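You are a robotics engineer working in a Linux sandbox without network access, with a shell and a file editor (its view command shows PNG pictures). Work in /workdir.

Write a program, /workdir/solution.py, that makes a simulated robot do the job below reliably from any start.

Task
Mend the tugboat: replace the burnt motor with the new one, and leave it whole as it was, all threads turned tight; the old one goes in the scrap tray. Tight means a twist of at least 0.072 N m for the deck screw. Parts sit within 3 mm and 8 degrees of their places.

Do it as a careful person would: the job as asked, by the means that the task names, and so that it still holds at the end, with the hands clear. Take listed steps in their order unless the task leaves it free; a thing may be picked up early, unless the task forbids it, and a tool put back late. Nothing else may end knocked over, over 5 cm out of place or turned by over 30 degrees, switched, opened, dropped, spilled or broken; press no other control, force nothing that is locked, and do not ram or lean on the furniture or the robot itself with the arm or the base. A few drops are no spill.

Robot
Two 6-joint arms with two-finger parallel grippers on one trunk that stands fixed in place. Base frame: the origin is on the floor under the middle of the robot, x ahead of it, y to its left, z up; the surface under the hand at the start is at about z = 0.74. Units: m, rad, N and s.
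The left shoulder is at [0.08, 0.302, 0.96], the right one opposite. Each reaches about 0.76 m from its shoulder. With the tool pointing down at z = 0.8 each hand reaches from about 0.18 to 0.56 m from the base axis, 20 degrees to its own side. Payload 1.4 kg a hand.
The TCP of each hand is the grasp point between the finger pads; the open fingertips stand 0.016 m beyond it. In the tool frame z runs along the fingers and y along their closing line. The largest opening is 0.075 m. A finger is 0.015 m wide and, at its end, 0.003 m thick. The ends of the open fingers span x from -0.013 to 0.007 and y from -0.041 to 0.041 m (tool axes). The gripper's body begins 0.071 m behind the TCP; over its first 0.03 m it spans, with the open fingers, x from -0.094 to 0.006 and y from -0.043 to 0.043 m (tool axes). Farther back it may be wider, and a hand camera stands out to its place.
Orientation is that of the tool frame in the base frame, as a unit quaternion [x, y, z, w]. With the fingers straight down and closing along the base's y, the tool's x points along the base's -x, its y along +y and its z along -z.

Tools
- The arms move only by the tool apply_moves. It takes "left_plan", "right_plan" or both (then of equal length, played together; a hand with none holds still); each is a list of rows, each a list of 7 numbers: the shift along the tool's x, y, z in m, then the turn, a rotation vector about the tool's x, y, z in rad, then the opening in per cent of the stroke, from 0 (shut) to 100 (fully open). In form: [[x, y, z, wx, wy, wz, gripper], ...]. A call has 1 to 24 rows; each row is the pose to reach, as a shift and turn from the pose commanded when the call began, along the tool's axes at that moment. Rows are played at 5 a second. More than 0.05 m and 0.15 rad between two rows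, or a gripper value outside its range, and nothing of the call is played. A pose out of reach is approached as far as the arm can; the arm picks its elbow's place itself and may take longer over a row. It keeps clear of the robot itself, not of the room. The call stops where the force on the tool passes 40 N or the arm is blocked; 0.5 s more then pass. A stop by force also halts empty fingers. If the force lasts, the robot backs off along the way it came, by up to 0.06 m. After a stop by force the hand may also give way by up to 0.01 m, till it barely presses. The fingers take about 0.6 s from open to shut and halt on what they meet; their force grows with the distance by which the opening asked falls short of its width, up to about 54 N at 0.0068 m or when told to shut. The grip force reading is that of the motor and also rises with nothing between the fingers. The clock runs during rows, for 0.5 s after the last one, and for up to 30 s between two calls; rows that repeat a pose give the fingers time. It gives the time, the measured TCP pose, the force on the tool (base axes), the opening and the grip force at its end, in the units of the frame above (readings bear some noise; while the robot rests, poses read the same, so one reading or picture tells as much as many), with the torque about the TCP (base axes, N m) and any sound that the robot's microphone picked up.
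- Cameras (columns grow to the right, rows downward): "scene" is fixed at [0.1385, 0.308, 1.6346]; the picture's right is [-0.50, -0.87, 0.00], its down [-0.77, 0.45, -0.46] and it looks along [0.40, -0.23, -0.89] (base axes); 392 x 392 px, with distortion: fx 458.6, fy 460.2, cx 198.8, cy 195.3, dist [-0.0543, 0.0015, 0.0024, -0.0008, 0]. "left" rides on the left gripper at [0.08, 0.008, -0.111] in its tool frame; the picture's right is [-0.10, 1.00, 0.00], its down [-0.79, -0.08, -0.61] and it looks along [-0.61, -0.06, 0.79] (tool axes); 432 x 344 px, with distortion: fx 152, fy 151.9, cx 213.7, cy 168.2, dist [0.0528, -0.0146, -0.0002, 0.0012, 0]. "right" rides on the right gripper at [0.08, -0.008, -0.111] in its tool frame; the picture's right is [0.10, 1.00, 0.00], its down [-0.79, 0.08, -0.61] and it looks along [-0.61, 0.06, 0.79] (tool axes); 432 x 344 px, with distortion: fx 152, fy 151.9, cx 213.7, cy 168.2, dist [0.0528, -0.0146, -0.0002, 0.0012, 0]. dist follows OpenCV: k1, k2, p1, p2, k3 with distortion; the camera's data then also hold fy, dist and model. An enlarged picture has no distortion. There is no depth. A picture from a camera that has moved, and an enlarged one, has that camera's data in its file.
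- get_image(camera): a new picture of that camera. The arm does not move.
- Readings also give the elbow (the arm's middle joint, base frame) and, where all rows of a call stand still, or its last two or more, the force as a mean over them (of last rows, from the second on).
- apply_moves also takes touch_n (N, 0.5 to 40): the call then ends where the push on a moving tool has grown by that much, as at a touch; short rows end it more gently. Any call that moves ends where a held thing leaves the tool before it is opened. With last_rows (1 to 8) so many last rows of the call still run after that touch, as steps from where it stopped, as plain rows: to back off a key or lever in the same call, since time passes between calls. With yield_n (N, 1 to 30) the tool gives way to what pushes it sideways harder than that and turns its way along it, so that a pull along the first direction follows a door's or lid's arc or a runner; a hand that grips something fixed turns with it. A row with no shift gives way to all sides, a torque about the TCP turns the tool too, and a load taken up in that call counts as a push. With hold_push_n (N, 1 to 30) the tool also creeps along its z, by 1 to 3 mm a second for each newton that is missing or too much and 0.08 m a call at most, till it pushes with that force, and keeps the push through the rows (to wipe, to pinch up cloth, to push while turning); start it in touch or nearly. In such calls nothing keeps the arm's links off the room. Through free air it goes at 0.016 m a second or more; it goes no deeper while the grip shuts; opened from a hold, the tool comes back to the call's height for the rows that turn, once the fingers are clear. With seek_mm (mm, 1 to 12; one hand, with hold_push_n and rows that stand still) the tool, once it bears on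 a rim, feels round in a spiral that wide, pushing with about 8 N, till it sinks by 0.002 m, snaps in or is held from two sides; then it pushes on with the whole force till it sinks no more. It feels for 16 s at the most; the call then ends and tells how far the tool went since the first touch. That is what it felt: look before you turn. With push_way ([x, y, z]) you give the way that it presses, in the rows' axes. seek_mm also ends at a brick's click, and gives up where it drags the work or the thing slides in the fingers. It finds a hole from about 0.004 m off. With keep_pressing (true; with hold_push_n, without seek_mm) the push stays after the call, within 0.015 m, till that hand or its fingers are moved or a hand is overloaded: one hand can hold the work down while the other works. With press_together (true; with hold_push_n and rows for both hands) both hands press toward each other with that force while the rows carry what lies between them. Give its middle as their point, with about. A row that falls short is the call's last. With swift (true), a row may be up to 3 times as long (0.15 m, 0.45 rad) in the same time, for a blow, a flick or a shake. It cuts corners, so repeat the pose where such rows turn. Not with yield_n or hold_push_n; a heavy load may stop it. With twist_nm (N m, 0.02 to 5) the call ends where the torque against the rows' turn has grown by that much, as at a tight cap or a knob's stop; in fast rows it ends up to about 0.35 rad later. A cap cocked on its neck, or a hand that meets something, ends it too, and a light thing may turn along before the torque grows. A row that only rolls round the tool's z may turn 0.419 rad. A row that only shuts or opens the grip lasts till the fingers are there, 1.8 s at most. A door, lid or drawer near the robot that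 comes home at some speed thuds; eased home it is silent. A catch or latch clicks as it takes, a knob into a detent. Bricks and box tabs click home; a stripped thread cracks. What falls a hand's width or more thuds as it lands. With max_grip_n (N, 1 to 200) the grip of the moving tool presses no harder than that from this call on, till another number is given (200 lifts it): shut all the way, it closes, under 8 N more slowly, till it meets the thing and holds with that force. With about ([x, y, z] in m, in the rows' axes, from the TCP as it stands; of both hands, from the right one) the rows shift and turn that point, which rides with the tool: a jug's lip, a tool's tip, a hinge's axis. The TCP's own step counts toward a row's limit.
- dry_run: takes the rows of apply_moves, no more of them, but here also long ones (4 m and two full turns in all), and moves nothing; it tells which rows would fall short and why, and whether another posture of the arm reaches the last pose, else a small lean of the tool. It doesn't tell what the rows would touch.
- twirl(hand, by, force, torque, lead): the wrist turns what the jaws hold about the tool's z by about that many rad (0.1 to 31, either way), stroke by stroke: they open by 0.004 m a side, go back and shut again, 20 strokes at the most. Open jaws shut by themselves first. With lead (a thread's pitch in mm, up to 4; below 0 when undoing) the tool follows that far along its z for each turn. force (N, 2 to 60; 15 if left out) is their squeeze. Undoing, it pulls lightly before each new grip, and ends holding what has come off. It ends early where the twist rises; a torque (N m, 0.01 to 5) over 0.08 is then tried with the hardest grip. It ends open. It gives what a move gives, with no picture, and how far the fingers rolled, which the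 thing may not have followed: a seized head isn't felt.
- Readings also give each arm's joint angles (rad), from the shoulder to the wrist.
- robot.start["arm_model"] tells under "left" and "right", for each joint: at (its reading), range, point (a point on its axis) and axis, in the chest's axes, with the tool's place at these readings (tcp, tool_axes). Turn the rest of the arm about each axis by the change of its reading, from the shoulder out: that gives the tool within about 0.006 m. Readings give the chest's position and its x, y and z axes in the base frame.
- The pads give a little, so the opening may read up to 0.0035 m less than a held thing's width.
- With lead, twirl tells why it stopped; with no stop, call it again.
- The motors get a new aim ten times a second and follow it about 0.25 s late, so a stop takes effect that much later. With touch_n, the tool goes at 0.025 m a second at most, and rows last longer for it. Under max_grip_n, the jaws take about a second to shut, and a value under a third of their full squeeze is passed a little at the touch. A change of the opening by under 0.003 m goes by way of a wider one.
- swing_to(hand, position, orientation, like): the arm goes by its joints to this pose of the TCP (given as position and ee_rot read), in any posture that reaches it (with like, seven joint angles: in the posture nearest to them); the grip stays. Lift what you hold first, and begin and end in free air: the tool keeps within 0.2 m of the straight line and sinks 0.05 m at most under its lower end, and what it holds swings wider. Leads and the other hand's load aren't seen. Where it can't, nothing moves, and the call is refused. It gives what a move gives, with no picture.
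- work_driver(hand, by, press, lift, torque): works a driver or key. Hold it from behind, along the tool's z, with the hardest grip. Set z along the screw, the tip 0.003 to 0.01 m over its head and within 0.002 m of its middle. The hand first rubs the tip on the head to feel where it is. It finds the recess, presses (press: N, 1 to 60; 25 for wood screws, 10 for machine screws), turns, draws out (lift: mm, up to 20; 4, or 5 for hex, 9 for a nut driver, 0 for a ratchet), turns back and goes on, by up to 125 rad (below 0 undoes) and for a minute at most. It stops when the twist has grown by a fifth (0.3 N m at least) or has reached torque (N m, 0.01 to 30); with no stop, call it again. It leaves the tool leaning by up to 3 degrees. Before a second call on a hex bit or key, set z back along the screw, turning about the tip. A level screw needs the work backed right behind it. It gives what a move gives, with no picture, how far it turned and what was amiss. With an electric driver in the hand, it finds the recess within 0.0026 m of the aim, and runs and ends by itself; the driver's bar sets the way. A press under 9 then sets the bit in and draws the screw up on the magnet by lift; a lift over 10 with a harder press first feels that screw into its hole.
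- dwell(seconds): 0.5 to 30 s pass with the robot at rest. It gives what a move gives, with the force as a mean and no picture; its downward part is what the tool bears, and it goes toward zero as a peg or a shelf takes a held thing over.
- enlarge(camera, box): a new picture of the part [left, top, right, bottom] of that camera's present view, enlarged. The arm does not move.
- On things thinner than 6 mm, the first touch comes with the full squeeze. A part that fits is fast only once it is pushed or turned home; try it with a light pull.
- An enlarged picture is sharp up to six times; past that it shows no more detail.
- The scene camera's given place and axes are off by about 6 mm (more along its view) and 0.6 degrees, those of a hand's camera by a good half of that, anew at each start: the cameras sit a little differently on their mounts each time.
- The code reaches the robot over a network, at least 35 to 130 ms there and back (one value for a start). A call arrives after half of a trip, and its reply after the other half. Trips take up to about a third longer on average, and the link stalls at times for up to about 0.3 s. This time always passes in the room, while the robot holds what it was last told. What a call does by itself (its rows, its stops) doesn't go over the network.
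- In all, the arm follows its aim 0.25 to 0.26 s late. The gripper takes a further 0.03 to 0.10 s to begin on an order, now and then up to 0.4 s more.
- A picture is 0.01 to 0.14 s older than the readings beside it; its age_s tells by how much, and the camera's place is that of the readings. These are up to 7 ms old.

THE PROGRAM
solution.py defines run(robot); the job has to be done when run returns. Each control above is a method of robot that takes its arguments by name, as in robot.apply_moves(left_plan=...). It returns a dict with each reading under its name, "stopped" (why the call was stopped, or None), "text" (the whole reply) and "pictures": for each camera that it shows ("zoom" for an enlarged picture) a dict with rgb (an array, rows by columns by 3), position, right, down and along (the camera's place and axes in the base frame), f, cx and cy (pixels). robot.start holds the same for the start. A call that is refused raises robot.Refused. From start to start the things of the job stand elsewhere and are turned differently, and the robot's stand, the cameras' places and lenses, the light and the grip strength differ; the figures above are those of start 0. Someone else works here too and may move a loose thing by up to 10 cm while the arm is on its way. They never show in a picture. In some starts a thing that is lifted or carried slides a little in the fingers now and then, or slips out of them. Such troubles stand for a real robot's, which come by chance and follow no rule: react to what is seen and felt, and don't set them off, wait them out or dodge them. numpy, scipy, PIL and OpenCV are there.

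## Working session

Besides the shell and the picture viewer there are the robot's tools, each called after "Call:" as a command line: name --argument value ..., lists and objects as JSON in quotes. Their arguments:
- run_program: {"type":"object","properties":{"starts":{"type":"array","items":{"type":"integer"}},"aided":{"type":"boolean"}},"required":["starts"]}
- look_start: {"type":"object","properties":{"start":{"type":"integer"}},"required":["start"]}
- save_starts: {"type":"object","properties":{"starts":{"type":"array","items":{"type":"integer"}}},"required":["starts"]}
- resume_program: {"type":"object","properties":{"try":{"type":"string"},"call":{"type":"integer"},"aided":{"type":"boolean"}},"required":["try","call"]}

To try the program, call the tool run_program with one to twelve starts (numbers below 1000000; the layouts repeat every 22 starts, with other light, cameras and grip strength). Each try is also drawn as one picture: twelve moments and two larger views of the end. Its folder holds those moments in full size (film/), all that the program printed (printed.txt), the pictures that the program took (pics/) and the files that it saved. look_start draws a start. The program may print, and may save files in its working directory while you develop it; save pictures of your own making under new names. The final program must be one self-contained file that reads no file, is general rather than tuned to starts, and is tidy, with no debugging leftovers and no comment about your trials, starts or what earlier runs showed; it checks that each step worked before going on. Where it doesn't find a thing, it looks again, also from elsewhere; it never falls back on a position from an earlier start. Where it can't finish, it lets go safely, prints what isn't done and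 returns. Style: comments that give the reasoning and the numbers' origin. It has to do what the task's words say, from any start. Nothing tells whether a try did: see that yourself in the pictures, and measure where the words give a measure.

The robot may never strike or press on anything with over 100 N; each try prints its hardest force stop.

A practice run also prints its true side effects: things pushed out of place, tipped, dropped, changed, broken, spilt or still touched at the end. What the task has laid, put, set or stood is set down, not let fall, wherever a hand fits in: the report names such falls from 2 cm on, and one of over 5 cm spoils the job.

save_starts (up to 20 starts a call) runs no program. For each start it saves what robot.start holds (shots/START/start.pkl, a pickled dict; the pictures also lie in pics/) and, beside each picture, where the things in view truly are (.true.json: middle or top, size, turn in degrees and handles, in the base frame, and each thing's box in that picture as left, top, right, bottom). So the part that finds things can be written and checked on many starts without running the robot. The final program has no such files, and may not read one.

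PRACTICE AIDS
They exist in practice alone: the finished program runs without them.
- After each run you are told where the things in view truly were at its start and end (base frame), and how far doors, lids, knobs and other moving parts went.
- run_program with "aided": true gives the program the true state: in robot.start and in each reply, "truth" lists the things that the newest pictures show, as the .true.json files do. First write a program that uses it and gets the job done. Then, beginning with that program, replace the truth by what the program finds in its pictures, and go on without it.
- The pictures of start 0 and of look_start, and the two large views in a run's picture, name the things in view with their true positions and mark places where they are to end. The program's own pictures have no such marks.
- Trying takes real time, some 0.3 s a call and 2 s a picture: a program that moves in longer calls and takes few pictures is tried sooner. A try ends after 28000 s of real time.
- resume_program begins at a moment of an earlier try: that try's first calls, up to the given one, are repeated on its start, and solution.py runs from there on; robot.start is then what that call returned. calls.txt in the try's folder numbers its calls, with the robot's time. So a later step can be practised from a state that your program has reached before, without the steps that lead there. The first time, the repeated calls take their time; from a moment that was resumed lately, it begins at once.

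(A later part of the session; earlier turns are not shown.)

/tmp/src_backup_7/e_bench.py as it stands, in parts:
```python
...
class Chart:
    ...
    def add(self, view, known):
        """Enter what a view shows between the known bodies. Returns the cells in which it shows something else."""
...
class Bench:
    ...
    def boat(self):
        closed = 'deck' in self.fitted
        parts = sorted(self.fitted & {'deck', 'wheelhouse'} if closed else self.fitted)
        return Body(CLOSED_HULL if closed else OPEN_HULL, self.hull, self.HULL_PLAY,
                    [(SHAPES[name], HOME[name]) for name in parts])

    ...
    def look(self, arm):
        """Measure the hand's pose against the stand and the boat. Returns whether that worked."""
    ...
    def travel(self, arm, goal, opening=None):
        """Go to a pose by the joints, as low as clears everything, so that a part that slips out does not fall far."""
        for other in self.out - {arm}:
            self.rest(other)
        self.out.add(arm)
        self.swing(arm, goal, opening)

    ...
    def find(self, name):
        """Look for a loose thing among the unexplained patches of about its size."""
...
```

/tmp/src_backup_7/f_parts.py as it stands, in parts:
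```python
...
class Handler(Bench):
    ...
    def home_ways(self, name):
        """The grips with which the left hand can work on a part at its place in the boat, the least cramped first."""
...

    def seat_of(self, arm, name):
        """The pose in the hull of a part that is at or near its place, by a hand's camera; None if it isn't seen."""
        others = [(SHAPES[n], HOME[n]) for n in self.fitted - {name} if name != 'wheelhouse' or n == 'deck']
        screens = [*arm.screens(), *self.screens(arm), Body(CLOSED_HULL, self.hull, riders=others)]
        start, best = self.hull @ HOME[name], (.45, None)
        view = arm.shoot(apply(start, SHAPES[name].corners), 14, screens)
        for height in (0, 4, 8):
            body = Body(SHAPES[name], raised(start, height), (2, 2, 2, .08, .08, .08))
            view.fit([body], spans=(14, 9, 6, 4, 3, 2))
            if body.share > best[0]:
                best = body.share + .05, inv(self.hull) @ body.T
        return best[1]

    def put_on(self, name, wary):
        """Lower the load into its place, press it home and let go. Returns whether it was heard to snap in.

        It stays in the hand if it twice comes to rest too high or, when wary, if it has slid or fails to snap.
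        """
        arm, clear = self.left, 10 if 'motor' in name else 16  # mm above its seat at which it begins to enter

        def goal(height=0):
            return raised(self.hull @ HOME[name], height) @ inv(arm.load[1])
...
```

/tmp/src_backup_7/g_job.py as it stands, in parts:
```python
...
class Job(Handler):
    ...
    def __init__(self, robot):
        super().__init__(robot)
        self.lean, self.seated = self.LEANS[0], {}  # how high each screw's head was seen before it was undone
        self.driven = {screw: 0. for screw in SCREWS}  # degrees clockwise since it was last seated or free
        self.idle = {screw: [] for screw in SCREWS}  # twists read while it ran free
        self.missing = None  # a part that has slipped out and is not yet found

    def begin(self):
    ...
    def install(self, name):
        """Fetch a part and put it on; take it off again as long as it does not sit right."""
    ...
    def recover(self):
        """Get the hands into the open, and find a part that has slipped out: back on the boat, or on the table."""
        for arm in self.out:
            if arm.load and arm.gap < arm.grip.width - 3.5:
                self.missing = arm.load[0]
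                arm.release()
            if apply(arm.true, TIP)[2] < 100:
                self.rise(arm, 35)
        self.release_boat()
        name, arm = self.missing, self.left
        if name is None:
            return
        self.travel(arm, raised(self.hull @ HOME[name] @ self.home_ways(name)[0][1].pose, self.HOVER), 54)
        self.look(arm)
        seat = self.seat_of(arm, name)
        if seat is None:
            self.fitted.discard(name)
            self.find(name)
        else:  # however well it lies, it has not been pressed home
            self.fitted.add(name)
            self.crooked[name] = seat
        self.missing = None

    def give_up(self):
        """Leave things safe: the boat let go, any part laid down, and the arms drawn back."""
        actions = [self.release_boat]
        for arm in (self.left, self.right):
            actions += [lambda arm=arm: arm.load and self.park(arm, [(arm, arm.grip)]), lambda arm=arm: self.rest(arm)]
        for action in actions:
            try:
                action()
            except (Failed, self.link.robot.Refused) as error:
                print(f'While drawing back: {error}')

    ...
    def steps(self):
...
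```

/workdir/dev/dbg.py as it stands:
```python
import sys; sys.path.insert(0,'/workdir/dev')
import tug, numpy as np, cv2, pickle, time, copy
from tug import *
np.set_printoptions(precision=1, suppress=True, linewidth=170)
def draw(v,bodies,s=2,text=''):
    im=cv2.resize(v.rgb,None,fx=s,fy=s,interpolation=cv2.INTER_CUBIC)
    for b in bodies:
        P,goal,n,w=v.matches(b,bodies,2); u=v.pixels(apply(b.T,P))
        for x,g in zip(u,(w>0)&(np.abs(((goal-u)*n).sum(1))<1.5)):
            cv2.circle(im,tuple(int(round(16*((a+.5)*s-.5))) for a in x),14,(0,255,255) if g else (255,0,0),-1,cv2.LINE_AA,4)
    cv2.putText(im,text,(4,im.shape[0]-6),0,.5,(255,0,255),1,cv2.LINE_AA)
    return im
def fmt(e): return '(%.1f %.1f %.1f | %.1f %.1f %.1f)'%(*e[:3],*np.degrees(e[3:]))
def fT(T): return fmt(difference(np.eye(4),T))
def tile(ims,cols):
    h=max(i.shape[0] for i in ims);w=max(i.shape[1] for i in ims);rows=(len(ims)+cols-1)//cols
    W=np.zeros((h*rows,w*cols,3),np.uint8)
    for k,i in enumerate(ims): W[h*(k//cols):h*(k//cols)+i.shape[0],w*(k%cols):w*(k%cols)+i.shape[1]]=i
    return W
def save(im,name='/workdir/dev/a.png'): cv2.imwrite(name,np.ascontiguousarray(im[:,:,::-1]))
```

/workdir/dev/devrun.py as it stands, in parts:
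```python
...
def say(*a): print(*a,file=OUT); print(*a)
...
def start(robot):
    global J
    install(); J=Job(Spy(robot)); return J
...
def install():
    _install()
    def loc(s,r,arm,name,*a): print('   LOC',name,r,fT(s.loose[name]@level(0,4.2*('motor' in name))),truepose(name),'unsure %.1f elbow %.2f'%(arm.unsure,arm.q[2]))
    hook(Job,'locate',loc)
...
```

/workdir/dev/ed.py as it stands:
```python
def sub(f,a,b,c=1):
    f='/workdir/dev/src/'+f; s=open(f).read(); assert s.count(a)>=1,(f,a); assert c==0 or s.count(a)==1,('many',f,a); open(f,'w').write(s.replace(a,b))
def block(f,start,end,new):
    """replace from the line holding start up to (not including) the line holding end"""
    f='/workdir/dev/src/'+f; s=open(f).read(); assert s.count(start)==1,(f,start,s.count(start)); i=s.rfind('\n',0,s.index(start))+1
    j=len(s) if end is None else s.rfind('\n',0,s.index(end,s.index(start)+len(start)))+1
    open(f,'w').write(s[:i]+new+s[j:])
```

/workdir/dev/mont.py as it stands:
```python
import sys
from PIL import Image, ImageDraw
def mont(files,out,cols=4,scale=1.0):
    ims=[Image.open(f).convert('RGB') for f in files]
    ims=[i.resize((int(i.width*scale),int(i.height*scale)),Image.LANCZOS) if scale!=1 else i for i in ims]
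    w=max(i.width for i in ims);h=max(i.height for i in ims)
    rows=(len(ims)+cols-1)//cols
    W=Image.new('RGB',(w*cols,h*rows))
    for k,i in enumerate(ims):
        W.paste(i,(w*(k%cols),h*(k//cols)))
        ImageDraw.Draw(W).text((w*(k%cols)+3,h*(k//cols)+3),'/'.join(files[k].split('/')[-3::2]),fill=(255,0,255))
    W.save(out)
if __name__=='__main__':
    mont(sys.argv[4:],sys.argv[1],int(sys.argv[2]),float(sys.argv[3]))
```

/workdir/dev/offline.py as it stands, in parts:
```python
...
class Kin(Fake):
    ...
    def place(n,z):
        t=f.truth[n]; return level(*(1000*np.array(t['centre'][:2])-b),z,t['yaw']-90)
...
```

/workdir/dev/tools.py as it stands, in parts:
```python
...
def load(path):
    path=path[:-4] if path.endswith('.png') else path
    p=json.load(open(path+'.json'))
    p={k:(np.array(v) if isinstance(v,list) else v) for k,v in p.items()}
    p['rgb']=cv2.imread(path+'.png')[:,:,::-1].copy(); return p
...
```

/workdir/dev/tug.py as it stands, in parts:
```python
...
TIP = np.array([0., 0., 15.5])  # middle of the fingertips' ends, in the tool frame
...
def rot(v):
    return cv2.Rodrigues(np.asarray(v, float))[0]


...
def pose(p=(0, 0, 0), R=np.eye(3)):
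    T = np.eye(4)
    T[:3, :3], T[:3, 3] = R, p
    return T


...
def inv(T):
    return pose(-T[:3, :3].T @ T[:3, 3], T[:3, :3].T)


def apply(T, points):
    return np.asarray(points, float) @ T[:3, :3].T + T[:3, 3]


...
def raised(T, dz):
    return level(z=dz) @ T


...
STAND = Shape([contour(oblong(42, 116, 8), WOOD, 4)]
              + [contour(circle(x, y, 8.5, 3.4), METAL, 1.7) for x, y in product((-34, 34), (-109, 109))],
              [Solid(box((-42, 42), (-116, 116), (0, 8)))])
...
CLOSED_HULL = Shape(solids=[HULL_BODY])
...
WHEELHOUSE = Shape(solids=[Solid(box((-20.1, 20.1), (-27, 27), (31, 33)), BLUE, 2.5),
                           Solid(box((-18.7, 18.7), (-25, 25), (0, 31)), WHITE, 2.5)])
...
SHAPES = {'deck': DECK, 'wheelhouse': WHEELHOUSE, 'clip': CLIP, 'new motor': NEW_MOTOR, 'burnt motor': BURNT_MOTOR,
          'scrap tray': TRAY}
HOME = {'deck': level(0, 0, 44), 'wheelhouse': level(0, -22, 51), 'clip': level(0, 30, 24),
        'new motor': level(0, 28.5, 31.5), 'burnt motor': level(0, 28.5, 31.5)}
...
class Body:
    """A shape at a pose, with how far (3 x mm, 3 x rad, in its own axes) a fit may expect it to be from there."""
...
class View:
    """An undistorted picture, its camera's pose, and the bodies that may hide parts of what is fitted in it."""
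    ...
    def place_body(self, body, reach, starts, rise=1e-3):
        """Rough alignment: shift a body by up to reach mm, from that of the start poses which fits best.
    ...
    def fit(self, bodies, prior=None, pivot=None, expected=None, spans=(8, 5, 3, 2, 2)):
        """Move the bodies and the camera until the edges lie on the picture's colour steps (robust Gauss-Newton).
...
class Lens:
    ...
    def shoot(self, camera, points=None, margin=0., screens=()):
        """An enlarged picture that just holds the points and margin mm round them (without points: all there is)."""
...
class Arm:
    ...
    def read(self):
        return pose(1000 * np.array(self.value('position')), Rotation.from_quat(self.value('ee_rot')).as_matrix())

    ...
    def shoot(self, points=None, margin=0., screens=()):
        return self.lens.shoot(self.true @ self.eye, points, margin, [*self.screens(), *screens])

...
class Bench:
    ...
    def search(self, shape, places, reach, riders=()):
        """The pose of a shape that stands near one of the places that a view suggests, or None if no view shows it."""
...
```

```bash
cd /workdir/runs; awk '/DROP/{f=1} f' 064_start60/log.txt | grep -v 'move\|jaws\|press\|File\|^    [a-z~^]' | cut -c1-170 | head -24; cat /workdir/dev/src/c_vision.py
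```

```text
  #42 DROP ('wheelhouse', 'boat') tip [  2.4 -33.5 106.5]
Traceback (most recent call last):
tug.Failed: the wheelhouse has slipped out of the fingers
  #44 step 1 Failed('the wheelhouse has slipped out of the fingers')
SNAP err44 at call 44 pics 16 clock 53.9
While trying to take the wheelhouse off: the wheelhouse has slipped out of the fingers
#44 recover
#45 .release_boat
#46 ..rest right
#48 .travel left (1.3 -26.7 132.6 | 116.8 -116.0 20.6) 54
      v9 89/116 125/149 cam (0.6 0.5 -1.2 | 0.1 0.2 0.0) body (-0.0 -0.4 0.0 | -0.0 -0.0 0.2)
      v10 25/105 cam (-0.0 -0.0 -0.0 | -0.0 0.0 0.0) body (0.2 -22.3 51.4 | -0.5 0.1 -7.0)
      v11 27/105 cam (0.0 0.0 -0.0 | 0.0 -0.0 0.0) body (0.1 -22.6 55.5 | -0.5 -0.2 -6.8)
      v12 30/105 cam (0.0 0.0 -0.0 | 0.0 -0.0 0.0) body (-0.2 -22.8 59.1 | -0.6 -1.7 -6.9)
#52 .find wheelhouse
      v13 1/63 cam (-0.0 -0.0 0.0 | -0.0 0.0 -0.0) body (-32.3 -82.1 -0.0 | -0.0 0.0 32.0)
      v14 2/72 cam (-0.0 0.0 -0.0 | 0.0 0.0 0.0) body (32.7 -88.5 -0.0 | 0.0 -0.0 143.5)
      v15 11/64 cam (0.0 0.0 -0.0 | 0.0 -0.0 -0.0) body (-169.2 -185.0 0.2 | 0.0 -0.0 7.1)
      v16 6/64 cam (0.0 0.0 -0.0 | -0.0 -0.0 0.0) body (-26.6 -202.9 0.1 | 0.1 -0.1 84.1)
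      v17 7/125 cam (-0.0 -0.0 -0.0 | -0.0 0.0 0.0) body (-289.2 147.8 0.1 | 0.0 0.0 148.0)
      v18 34/134 cam (-0.0 0.0 -0.0 | 0.0 0.0 0.0) body (342.1 -440.3 0.1 | -0.2 -0.1 175.1)
# ------------------------------------------------------------------------------------------------------------ vision

class Body:
    """A shape at a pose, with how far (3 x mm, 3 x rad, in its own axes) a fit may expect it to be from there."""

    def __init__(self, shape, T, spread=0., riders=()):
        self.shape, self.T, self.expected = shape, T.copy(), T.copy()
        self.spread = np.maximum(np.broadcast_to(spread, 6), 1e-6)
        self.riders = [(shape, np.eye(4)), *riders]  # further shapes that are fixed to this one
        self.seen = self.matched = 0

    def edges(self, eye):
        found = []
        for shape, T in self.riders:
            e = shape.edges(apply(inv(self.T @ T), eye))
            found.append(np.c_[apply(T, e[:, :3]), e[:, 3:6] @ T[:3, :3].T, e[:, 6:9] @ T[:3, :3].T, e[:, 9:]])
        return np.vstack(found)

    def hides(self, points, eye, grow):
        back = [(shape, inv(self.T @ T)) for shape, T in self.riders]
        return np.any([shape.hides(apply(T, points), apply(T, eye), grow) for shape, T in back], axis=0)

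    @property
    def share(self):
        """The share of its edge points in view that the last fit laid on colour steps."""
        return self.matched / max(self.seen, 20)


class View:
    """An undistorted picture, its camera's pose, and the bodies that may hide parts of what is fitted in it."""
    PAD = 160  # px; room for the widest slide, turn and zoom together

    def __init__(self, picture, camera, screens=()):
        self.rgb, self.f, self.centre = picture['rgb'], picture['f'], np.array([picture['cx'], picture['cy']])
        self.smooth = cv2.GaussianBlur(self.rgb.astype('f4'), (0, 0), .8)
        self.camera, self.screens, self.maps = camera.copy(), list(screens), {}

    def pixels(self, points):
        c = apply(inv(self.camera), points)
        return self.centre + self.f * c[..., :2] / np.maximum(c[..., 2:], 1)

    def rays(self, pixels):
        return unit(np.insert((np.asarray(pixels, float) - self.centre) / self.f, 2, 1, -1) @ self.camera[:3, :3].T)

    def on_level(self, pixels, z):
        rays = self.rays(pixels)
        return self.camera[:3, 3] + rays * (z - self.camera[2, 3]) / rays[..., 2:]

    def shows(self, points, bodies=(), grow=-.7):
        u = self.pixels(points)
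        shown = (u > 2).all(1) & (u < np.array(self.rgb.shape[1::-1]) - 3).all(1)
        for body in (*bodies, *self.screens):
            shown[shown] = ~body.hides(points[shown], self.camera[:3, 3], grow if body in bodies else max(grow, 1.))
        return shown

    def sample(self, pixels):
        return cv2.remap(self.smooth, pixels.astype('f4'), None, cv2.INTER_LINEAR, borderMode=cv2.BORDER_REPLICATE)

    def outline(self, body, bodies):
        """A body's visible edge points (in its own frame), with their pixels, outward normals and colour weights."""
        e = body.edges(self.camera[:3, 3])
        e = e[self.shows(apply(body.T, e[:, :3]), bodies)]
        u, along, out = (self.pixels(apply(body.T, e[:, :3] + .1 * d)) for d in (0, e[:, 3:6], e[:, 6:9]))
        normal = unit(along - u)[:, ::-1] * [-1, 1]
        return e[:, :3], u, normal * np.where((normal * (out - u)).sum(1) < 0, -1, 1)[:, None], e[:, 9:]

    def matches(self, body, bodies, span):
        """For each edge point the pixel of the nearest clear colour step, and a weight (0 if there is none)."""
        points, u, normal, colour = self.outline(body, bodies)
        if not len(u):
            return points, u, normal, np.zeros(0)
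        across = u[:, None] + np.arange(-span - 3, span + 4)[:, None] * normal[:, None]
        profile = np.mean([self.sample(across + a * normal[:, None, ::-1] * [-1, 1]) for a in (-1, 0, 1)], axis=0)
        f = (profile * colour[:, None]).sum(2)
        step = (f[:, :-4] + 2 * f[:, 1:-3] - 2 * f[:, 3:-1] - f[:, 4:]) / 3
        step /= 60 + .5 * np.percentile(profile.max(2), 75, axis=1)[:, None]  # alike in dim and in bright light
        s, mid, i = np.arange(-span, span + 1), step[:, 1:-1], np.arange(len(u))
        peaks = (mid >= step[:, :-2]) & (mid > step[:, 2:]) & (mid > .05)  # weaker steps are grain or soft shadows
        merit = np.where(peaks, np.sqrt(np.abs(mid)) * np.exp(-.5 * (s / (.8 * span)) ** 2), 0)
        k = merit.argmax(1)
        a, b, c = step[i, k], step[i, k + 1], step[i, k + 2]
        offset = s[k] + np.clip(.5 * (a - c) / np.minimum(a - 2 * b + c, -1e-9), -.5, .5)
        return points, u + normal * offset[:, None], normal, np.where(merit[i, k] > 0, np.clip(b / .15, 0, 1), 0)

    def step_map(self, colour, sector, stride):
        """The picture's steps in one colour and one of 16 directions, widened to the stride and padded for sliding."""
        key = (*colour, sector, stride)
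        if key not in self.maps:
            f, angle = (self.smooth @ colour).astype('f4'), sector * np.pi / 8
            step = -(np.cos(angle) * cv2.Sobel(f, -1, 1, 0) + np.sin(angle) * cv2.Sobel(f, -1, 0, 1)) / 3
            step = (step / (60 + .5 * cv2.blur(self.smooth.max(2), (9, 9))) - .02).clip(0, .15).astype('f4')
            step = cv2.GaussianBlur(cv2.dilate(step, np.ones((stride | 1, stride | 1), 'u1')), (0, 0), .5 + stride / 3)
            self.maps[key] = np.pad(step, self.PAD)
        return self.maps[key]

    def slide(self, bodies, reach, turns=(0,), zooms=(0,)):
        """Slide (by up to reach px), turn and scale the bodies' edges to where most of them lie on colour steps.

        Returns the score, the edge points, their best pixels and the scale.
        """
        found = [self.outline(body, bodies) for body in bodies]
        points = np.vstack([apply(body.T, f[0]) for body, f in zip(bodies, found)])
        u, normal, colour = (np.vstack([f[k] for f in found]) for k in (1, 2, 3))
        best = (0, points, u, 1)
        if len(u) < 10:
            return best
        stride = int(np.clip(reach / 12, 2, 5))
        reach, arm = int(min(reach, 80) / stride) * stride, u - u.mean(0)
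        sectors = np.round(np.arctan2(normal[:, 1], normal[:, 0]) * 8 / np.pi).astype(int) % 16
        maps = [self.step_map(c, sector, stride) for c, sector in zip(colour, sectors)]
        for turn, zoom in product(turns, zooms):
            moved = u + zoom * arm + np.radians(turn) * arm[:, ::-1] * [-1, 1]
            score = sum(m[y - reach:y + reach + 1:stride, x - reach:x + reach + 1:stride]
                        for m, (x, y) in zip(maps, np.round(moved).astype(int) + self.PAD)) / len(u)
            if score.max() > best[0]:
                shift = np.array(np.unravel_index(score.argmax(), score.shape))[::-1] * stride - reach
                best = (score.max(), points, moved + shift, 1 + zoom)
        return best

    def swing_camera(self, bodies, reach, **search):
        """Rough alignment that puts the error down to the camera."""
        score, points, pixels, scale = self.slide(bodies, reach, **search)
        if score:
            self.camera[:3, 3] += (self.camera[:3, 3] - points.mean(0)) * (1 / scale - 1)
            turn = Rotation.align_vectors(unit(points - self.camera[:3, 3]), self.rays(pixels))[0]
            self.camera[:3, :3] = turn.as_matrix() @ self.camera[:3, :3]

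    def place_body(self, body, reach, starts, rise=1e-3):
        """Rough alignment: shift a body by up to reach mm, from that of the start poses which fits best.

        Along the line of sight the shortest shift is taken, with rise mm in z counting like 1 mm in x or y.
        """
        best, eye, scale = (0, body.T), self.camera[:3, 3], np.array([1, 1, rise])
        reach *= self.f / np.linalg.norm(body.T[:3, 3] - eye)
        for body.T in starts:
            score, points, pixels, _ = self.slide([body], reach)
            if score > best[0]:
                rays, ways = unit(self.rays(pixels) / scale), (points - eye) / scale
                best = (score, pose((rays * (rays * ways).sum(1)[:, None] - ways).mean(0) * scale) @ body.T)
        body.T = body.expected = best[1]

    def fit(self, bodies, prior=None, pivot=None, expected=None, spans=(8, 5, 3, 2, 2)):
        """Move the bodies and the camera until the edges lie on the picture's colour steps (robust Gauss-Newton).

        The camera is taken to be off from the expected pose by a shift of the pivot and a turn about it, with the
        covariance prior; without one it is held. Returns that shift and turn, and their covariance after the fit.
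        """
        prior = np.eye(6) * 1e-12 if prior is None else prior
        expected = self.camera if expected is None else expected
        mount = pose(expected[:3, 3] if pivot is None else pivot)
        lever = inv(mount) @ expected
        change = difference(mount, self.camera @ inv(lever))
        scale = np.concatenate([np.sqrt(np.diag(prior))] + [body.spread for body in bodies])
        stiffness = np.diag(1 / scale ** 2)
        stiffness[:6, :6] = np.linalg.inv(prior)
        for span in spans:
            found = [self.matches(body, bodies, span) for body in bodies]
            for tolerance in np.maximum(1.2, span * np.array([1, .7, .5, .4])):
                offsets = [difference(np.eye(4), inv(body.expected) @ body.T) for body in bodies]
                H, pull = stiffness.copy(), -stiffness @ np.concatenate([change] + offsets)
                for k, (body, (local, goal, normal, weight)) in enumerate(zip(bodies, found), 1):
                    points = apply(body.T, local)
                    c = apply(inv(self.camera), points)
                    error = ((goal - self.pixels(points)) * normal).sum(1)
                    slope = np.c_[normal, -(normal * c[:, :2]).sum(1) / c[:, 2]] * self.f / c[:, 2:]
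                    slope = slope @ self.camera[:3, :3].T
                    own = slope @ body.T[:3, :3]
                    J = np.zeros((len(points), len(scale)))
                    J[:, :6] = -np.c_[slope, np.cross(points - mount[:3, 3] - change[:3], slope)]
                    J[:, 6 * k:6 * k + 6] = np.c_[own, np.cross(local, own)]
                    # Neighbouring points err alike, so each counts as good to 2 px only.
                    w = weight * np.clip(1 - (error / tolerance) ** 2, 0, 1) ** 2 / 2 ** 2
                    H += J.T @ (J * w[:, None])
                    pull += J.T @ (w * error)
                    body.seen, body.matched = len(points), int(((weight > 0) & (np.abs(error) < 1.5)).sum())
                covariance = np.linalg.inv(H * np.outer(scale, scale)) * np.outer(scale, scale)
                move = (covariance @ pull).reshape(-1, 6)
                change = change + move[0]
                self.camera = nudged(mount, change) @ lever
                for body, m in zip(bodies, move[1:]):
                    body.T = body.T @ nudged(np.eye(4), m)
        return change, covariance[:6, :6]


def camera_pose(picture):
    u, _, vt = np.linalg.svd(np.c_[picture['right'], picture['down'], picture['along']])
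    return pose(1000 * np.array(picture['position']), u @ vt)


class Lens:
    def __init__(self, link, name):
        picture = link.robot.start['pictures'][name]
        self.link, self.name, self.pose = link, name, camera_pose(picture)
        self.f, self.centre = picture['f'], np.array([picture['cx'], picture['cy']])
        self.size, self.checked = np.array(picture['rgb'].shape[1::-1], float), False

    def shoot(self, camera, points=None, margin=0., screens=()):
        """An enlarged picture that just holds the points and margin mm round them (without points: all there is)."""
        half, middle = self.size / 2, self.size / 2
        if points is not None:
            c = apply(inv(camera), np.atleast_2d(points))
            depth = np.maximum(c[:, 2:], 30)
            u, pad = self.centre + self.f * c[:, :2] / depth, self.f * margin / depth
            low, high = (u - pad).min(0).clip(0, self.size), (u + pad).max(0).clip(0, self.size)
            half = half * np.clip(((high - low) / self.size).max(), 1 / 6, 1)  # sharp up to six times
            middle = np.clip((low + high) / 2, half, self.size - half)
        reply = self.link.call('enlarge', camera=self.name, box=np.r_[middle - half, middle + half].tolist())
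        return View(reply['pictures']['zoom'], camera, screens)
```

```bash
cd /workdir/runs; grep -l "left the\|slipped out" */log.txt */printed.txt 2>/dev/null | tr '\n' ' '; echo; ls -d */ | wc -l; grep -h "left the" */log.txt | cut -c1-160 | head; python3 - <<'E'
import re,glob
n=0;big=[]
for f in sorted(glob.glob('/workdir/runs/0[45]*/log.txt')):
    L=open(f).read().split('\n')
    for l in L:
        m=re.search(r'#(\d+) NOTE load (.*?) (\d\.\d+) \((\S+) (\S+) (\S+) \| (\S+) (\S+) (\S+)\)',l)
        if m:
            n+=1; v=[float(x) for x in m.groups()[3:]]
            if float(m[3])>.6 and (v[2]>2.5 or abs(v[4])>7): big.append((f[14:25],m[1],m[2],m[3],v))
print(n,len(big))
for b in big[:40]: print(b)
E
```

```text
049_start24/log.txt 049_start31/log.txt 049_start33/log.txt 053_start35/log.txt 053_start45/log.txt 064_start58/log.txt 064_start59/log.txt 064_start60/log.txt 064_start65/log.txt 064_start58/printed.txt 064_start59/printed.txt 064_start60/printed.txt 064_start65/printed.txt 
157
   #481 ! stopped in row 20 (left hand): the held thing left the tool; the commanded pose is now the measured one
   #561 ! stopped in row 14 (left hand): the held thing left the tool; the commanded pose is now the measured one
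   #561 ! stopped in row 13 (left hand): the held thing left the tool; the commanded pose is now the measured one
   #606 ! stopped in row 9 (left hand): the held thing left the tool; the commanded pose is now the measured one
   #617 ! stopped in row 11 (left hand): the held thing left the tool; the commanded pose is now the measured one
   #622 ! stopped in row 19 (left hand): the held thing left the tool; the commanded pose is now the measured one
   #627 ! stopped in row 11 (left hand): the held thing left the tool; the commanded pose is now the measured one
   #632 ! stopped in row 12 (left hand): the held thing left the tool; the commanded pose is now the measured one
   #615 ! stopped in row 6 (left hand): the held thing left the tool; the commanded pose is now the measured one
   #590 ! stopped in row 6 (left hand): the held thing left the tool; the commanded pose is now the measured one
571 13
('049_start28', '273', 'clip', '0.73', [-5.6, -0.7, 0.8, -0.2, -12.7, -0.6])
('049_start28', '276', 'clip', '0.85', [-4.4, -0.2, -0.6, 0.8, -12.5, -0.8])
('049_start29', '44', 'wheelhouse', '0.93', [12.8, 0.3, -3.3, -1.1, 16.6, -1.6])
('049_start29', '500', 'burnt motor', '0.74', [-5.4, -0.2, 4.0, -0.2, -1.6, 0.6])
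('049_start29', '808', 'wheelhouse', '0.91', [12.0, 0.3, -2.6, -0.6, 16.1, -0.7])
('049_start29', '855', 'wheelhouse', '0.93', [12.2, -0.6, -2.8, 0.4, 15.9, 0.3])
('049_start29', '877', 'wheelhouse', '0.73', [9.6, -1.0, -3.0, 1.4, 14.9, 2.0])
('049_start32', '416', 'clip', '0.8', [-5.0, -0.6, 2.1, 0.2, -11.2, 0.4])
('049_start32', '418', 'clip', '0.8', [-4.4, -0.1, 0.9, 0.3, -12.0, -0.3])
('053_start43', '708', 'wheelhouse', '0.97', [2.3, -0.1, 8.4, -0.1, 9.7, 0.1])
('053_start43', '711', 'wheelhouse', '0.93', [2.3, -0.1, 8.4, 0.1, 9.9, 0.1])
('053_start43', '713', 'wheelhouse', '0.98', [2.3, -0.1, 8.3, -0.0, 9.8, 0.0])
('059_start56', '349', 'new motor', '0.67', [-5.1, 0.1, 5.2, -0.6, -0.3, -0.2])
```

```bash
cd /workdir/runs; python3 ../dev/mont.py /tmp/m.png 3 0.8 064_start59/v015.jpg 064_start59/v018.jpg 064_start59/v035.jpg 064_start60/v010.jpg 064_start58/$(awk '/DROP \(.deck/{f=1} f' 064_start58/log.txt | grep -o '^      v[0-9]*' | sed -n 2p | tr -d ' ' | sed 's/v//' | awk '{printf "v%03d.jpg",$1}') ; awk '/DROP \(.deck/{f=1} f' 064_start58/log.txt | grep '^      v' | head -5; grep -h "T@.*wheelhouse" 064_start59/log.txt | tail -2
```

```text
      v124 134/144 275/307 cam (-0.5 0.1 -0.3 | 0.3 0.0 -0.5) body (0.6 -0.9 0.2 | 0.0 0.1 -1.0)
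      v125 92/189 cam (0.0 -0.0 0.0 | -0.0 -0.0 0.0) body (-1.2 -0.7 40.6 | 0.9 0.1 -0.4)
      v126 32/189 cam (0.0 0.0 0.0 | 0.0 -0.0 0.0) body (-2.0 -2.0 44.2 | -0.8 8.6 -2.2)
      v127 37/187 cam (0.0 0.0 0.0 | 0.0 -0.0 0.0) body (-2.6 -2.3 46.8 | -2.5 13.4 -4.4)
      v128 130/138 47/188 cam (0.7 1.5 -0.2 | 0.1 0.0 0.3) body (-2.8 -1.5 0.1 | 0.0 0.0 -0.4)
   T@23 wheelhouse [  0. -22.  68.] yaw -90.0 tilt 0 [51. 84.]
```

View /tmp/m.png

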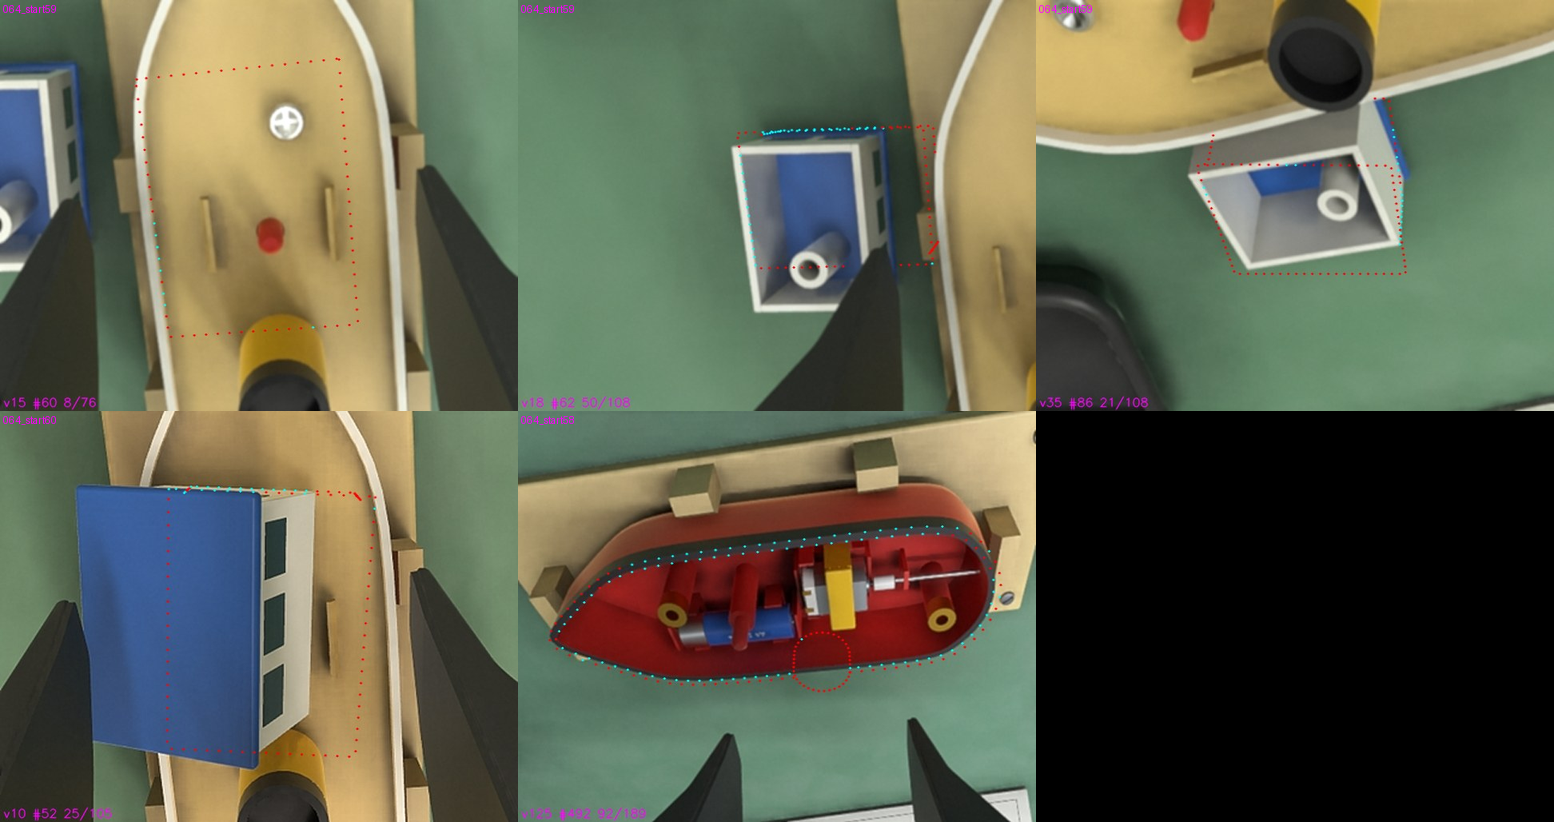

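```bash
cd /workdir/runs; python3 - <<'E'
import re,glob,collections
S=collections.defaultdict(list)
for f in sorted(glob.glob('/workdir/runs/0[456]*/log.txt')):
    L=open(f).read().split('\n')
    for i,l in enumerate(L):
        m=re.search(r'NOTE seat (.*?) [\(F]',l)
        if m:
            v=[re.search(r'v\d+ (\d+)/(\d+)',x) for x in L[i-3:i]]
            if all(v): S[m[1]].append(max(int(x[1])/max(20,int(x[2])) for x in v))
for k,v in S.items(): print(k,len(v),[round(x,2) for x in sorted(v)[:8]],round(sorted(v)[len(v)//2],2))
E
cat > /tmp/t3.py <<'E'
import sys; sys.path.insert(0,'/workdir/dev')
from dbg import *
ims=[]
for f in ('064_start60/v010','064_start59/v015'):
    rgb,F,c,cam,Ts=pickle.load(open(f'/workdir/runs/{f}.pkl','rb'))
    v=View(dict(rgb=rgb,f=F,cx=c[0],cy=c[1]),cam)
    for h in (0,4,8):
        t=time.time(); start=raised(HOME['wheelhouse'],h); b=Body(WHEELHOUSE,start,(3,3,3,.12,.12,.12))
        v.place_body(b,22,[start@pose(R=rot([0,r,y])) for r,y in product(np.linspace(-.4,.4,5),(-.2,0,.2))])
        v.fit([b],spans=(14,9,6,4,3,2)); print(f,h,b.matched,b.seen,fT(b.T),time.time()-t); ims.append(draw(v,[b],1))
save(tile(ims,3),'/tmp/m.png')
E
python3 /tmp/t3.py
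```

```text
new motor 35 [0.49, 0.51, 0.53, 0.56, 0.57, 0.57, 0.58, 0.59] 0.68
deck 24 [0.96, 0.98, 0.99, 0.99, 0.99, 0.99, 0.99, 0.99] 0.99
wheelhouse 3 [0.96, 0.99, 0.99] 0.99
064_start60/v010 0 44 120 (17.8 -24.4 50.7 | -0.5 0.3 -7.0) 0.38892269134521484
064_start60/v010 4 105 130 (7.3 -23.6 58.2 | 0.9 23.5 -5.2) 0.0516362190246582
064_start60/v010 8 105 130 (7.3 -23.6 58.3 | 1.0 23.5 -5.2) 0.05135202407836914
064_start59/v015 0 29 130 (-15.3 -13.8 51.3 | -0.6 13.7 3.1) 0.2724020481109619
064_start59/v015 4 28 130 (-15.1 -13.9 52.7 | 0.4 13.5 3.1) 0.0394129753112793
064_start59/v015 8 42 130 (-10.2 -15.1 59.2 | -1.0 13.0 1.1) 0.04296469688415527
```

```bash
cd /workdir/dev; cat > /tmp/e2.py <<'E'
import sys; sys.path.insert(0,'/workdir/dev')
from ed import *
block('f_parts.py','    def seat_of(self, arm, name):','    def put_on(','''    def seat_of(self, arm, name, fallen=False):
        """The pose in the hull of a part that is at or near its place, by a hand's camera; None if it isn't seen.

        One that has fallen may lie 20 mm off and lean. The hull hides half of the edges of the small parts, while its
        bare rim passes for half of the deck's.
        """
        others = [(SHAPES[n], HOME[n]) for n in self.fitted - {name} if name != 'wheelhouse' or n == 'deck']
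        screens = [*arm.screens(), *self.screens(arm), Body(CLOSED_HULL, self.hull, riders=others)]
        start, best = self.hull @ HOME[name], (.7 if name == 'deck' else .45, None)
        view = arm.shoot(apply(start, SHAPES[name].corners), 26 if fallen else 14, screens)
        for reach, height in product((0, 22) if fallen else (0,), (0, 4, 8, 14) if fallen else (0, 4, 8)):
            body = Body(SHAPES[name], raised(start, height), (2, 2, 2, .08, .08, .08))
            if reach:
                view.place_body(body, reach, [body.T @ pose(R=rot([0, roll, yaw]))
                                              for roll, yaw in product(np.linspace(-.4, .4, 5), (-.2, 0, .2))])
            view.fit([body], spans=(14, 9, 6, 4, 3, 2))
            if body.share > best[0] + reach / 200:  # the wider the search, the better a look-alike may fit
                best = body.share + .05, inv(self.hull) @ body.T
        return best[1]

''')
sub('e_bench.py','''[(SHAPES[name], HOME[name]) for name in parts])''','''[(SHAPES[name], self.crooked.get(name, HOME[name])) for name in parts])''')
sub('g_job.py','''        self.missing = None  # a part that has slipped out and is not yet found
''','''        self.missing = None  # a part that has slipped out and is not yet found, and where the fingers then were
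''')
sub('g_job.py','''                self.missing = arm.load[0]
''','''                self.missing = arm.load[0], apply(arm.true, TIP)
''')
block('g_job.py','        name, arm = self.missing, self.left','    def give_up(','''        if self.missing is None:
            return
        (name, place), arm, seat = self.missing, self.left, None
        if (np.abs(place[:2]) < STAND.corners[:, :2].max(0) + 10).all():
            self.travel(arm, raised(self.hull @ HOME[name] @ self.home_ways(name)[0][1].pose, self.HOVER), 54)
            self.look(arm)
            seat = self.seat_of(arm, name, True)
        if seat is None:
            self.fitted.discard(name)
            self.find(name)
        else:  # however well it lies, it has not been pressed home
            self.fitted.add(name)
            self.crooked[name] = seat
        self.missing = None

''')
E
python3 /tmp/e2.py && ./build.sh; sed -i 's/def loc(s,r,arm,name,\*a)/def loc(s,r,arm,name,*a)/' devrun.py; cat > /workdir/solution.py <<'E'
import sys; sys.path.insert(0,'/workdir/dev')
import devrun as D, inject
from dbg import *
def run(robot):
    J=D.start(robot)
    m=[t for t in robot.start['truth'] if t['name']=='scrap tray' and 'centre' in t][0]['centre']
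    plans={(.539,-.14):({('deck','boat'):1,('deck','table'):1},13),
           (.591,-.005):({('clip','boat'):1},8),
           (.625,-.084):({('wheelhouse','boat'):1},2),
           (.596,-.033):({('burnt motor','boat'):1,('new motor','table'):2},8),
           (.578,-.164):({('deck','boat'):1},5),
           (.49,-.195):({('burnt motor','boat'):1,('clip','table'):2},8),
           (.607,-.08):({('wheelhouse','boat'):1},1),
           (.591,-.119):({('wheelhouse','table'):1,('deck','table'):2},13)}
    plan,last=plans[min(plans,key=lambda k:np.hypot(k[0]-m[0],k[1]-m[1]))]
    D.say('plan',plan)
    inject.install(J,plan)
    D.steps(0,last)
E
```

```text
(no output)
```

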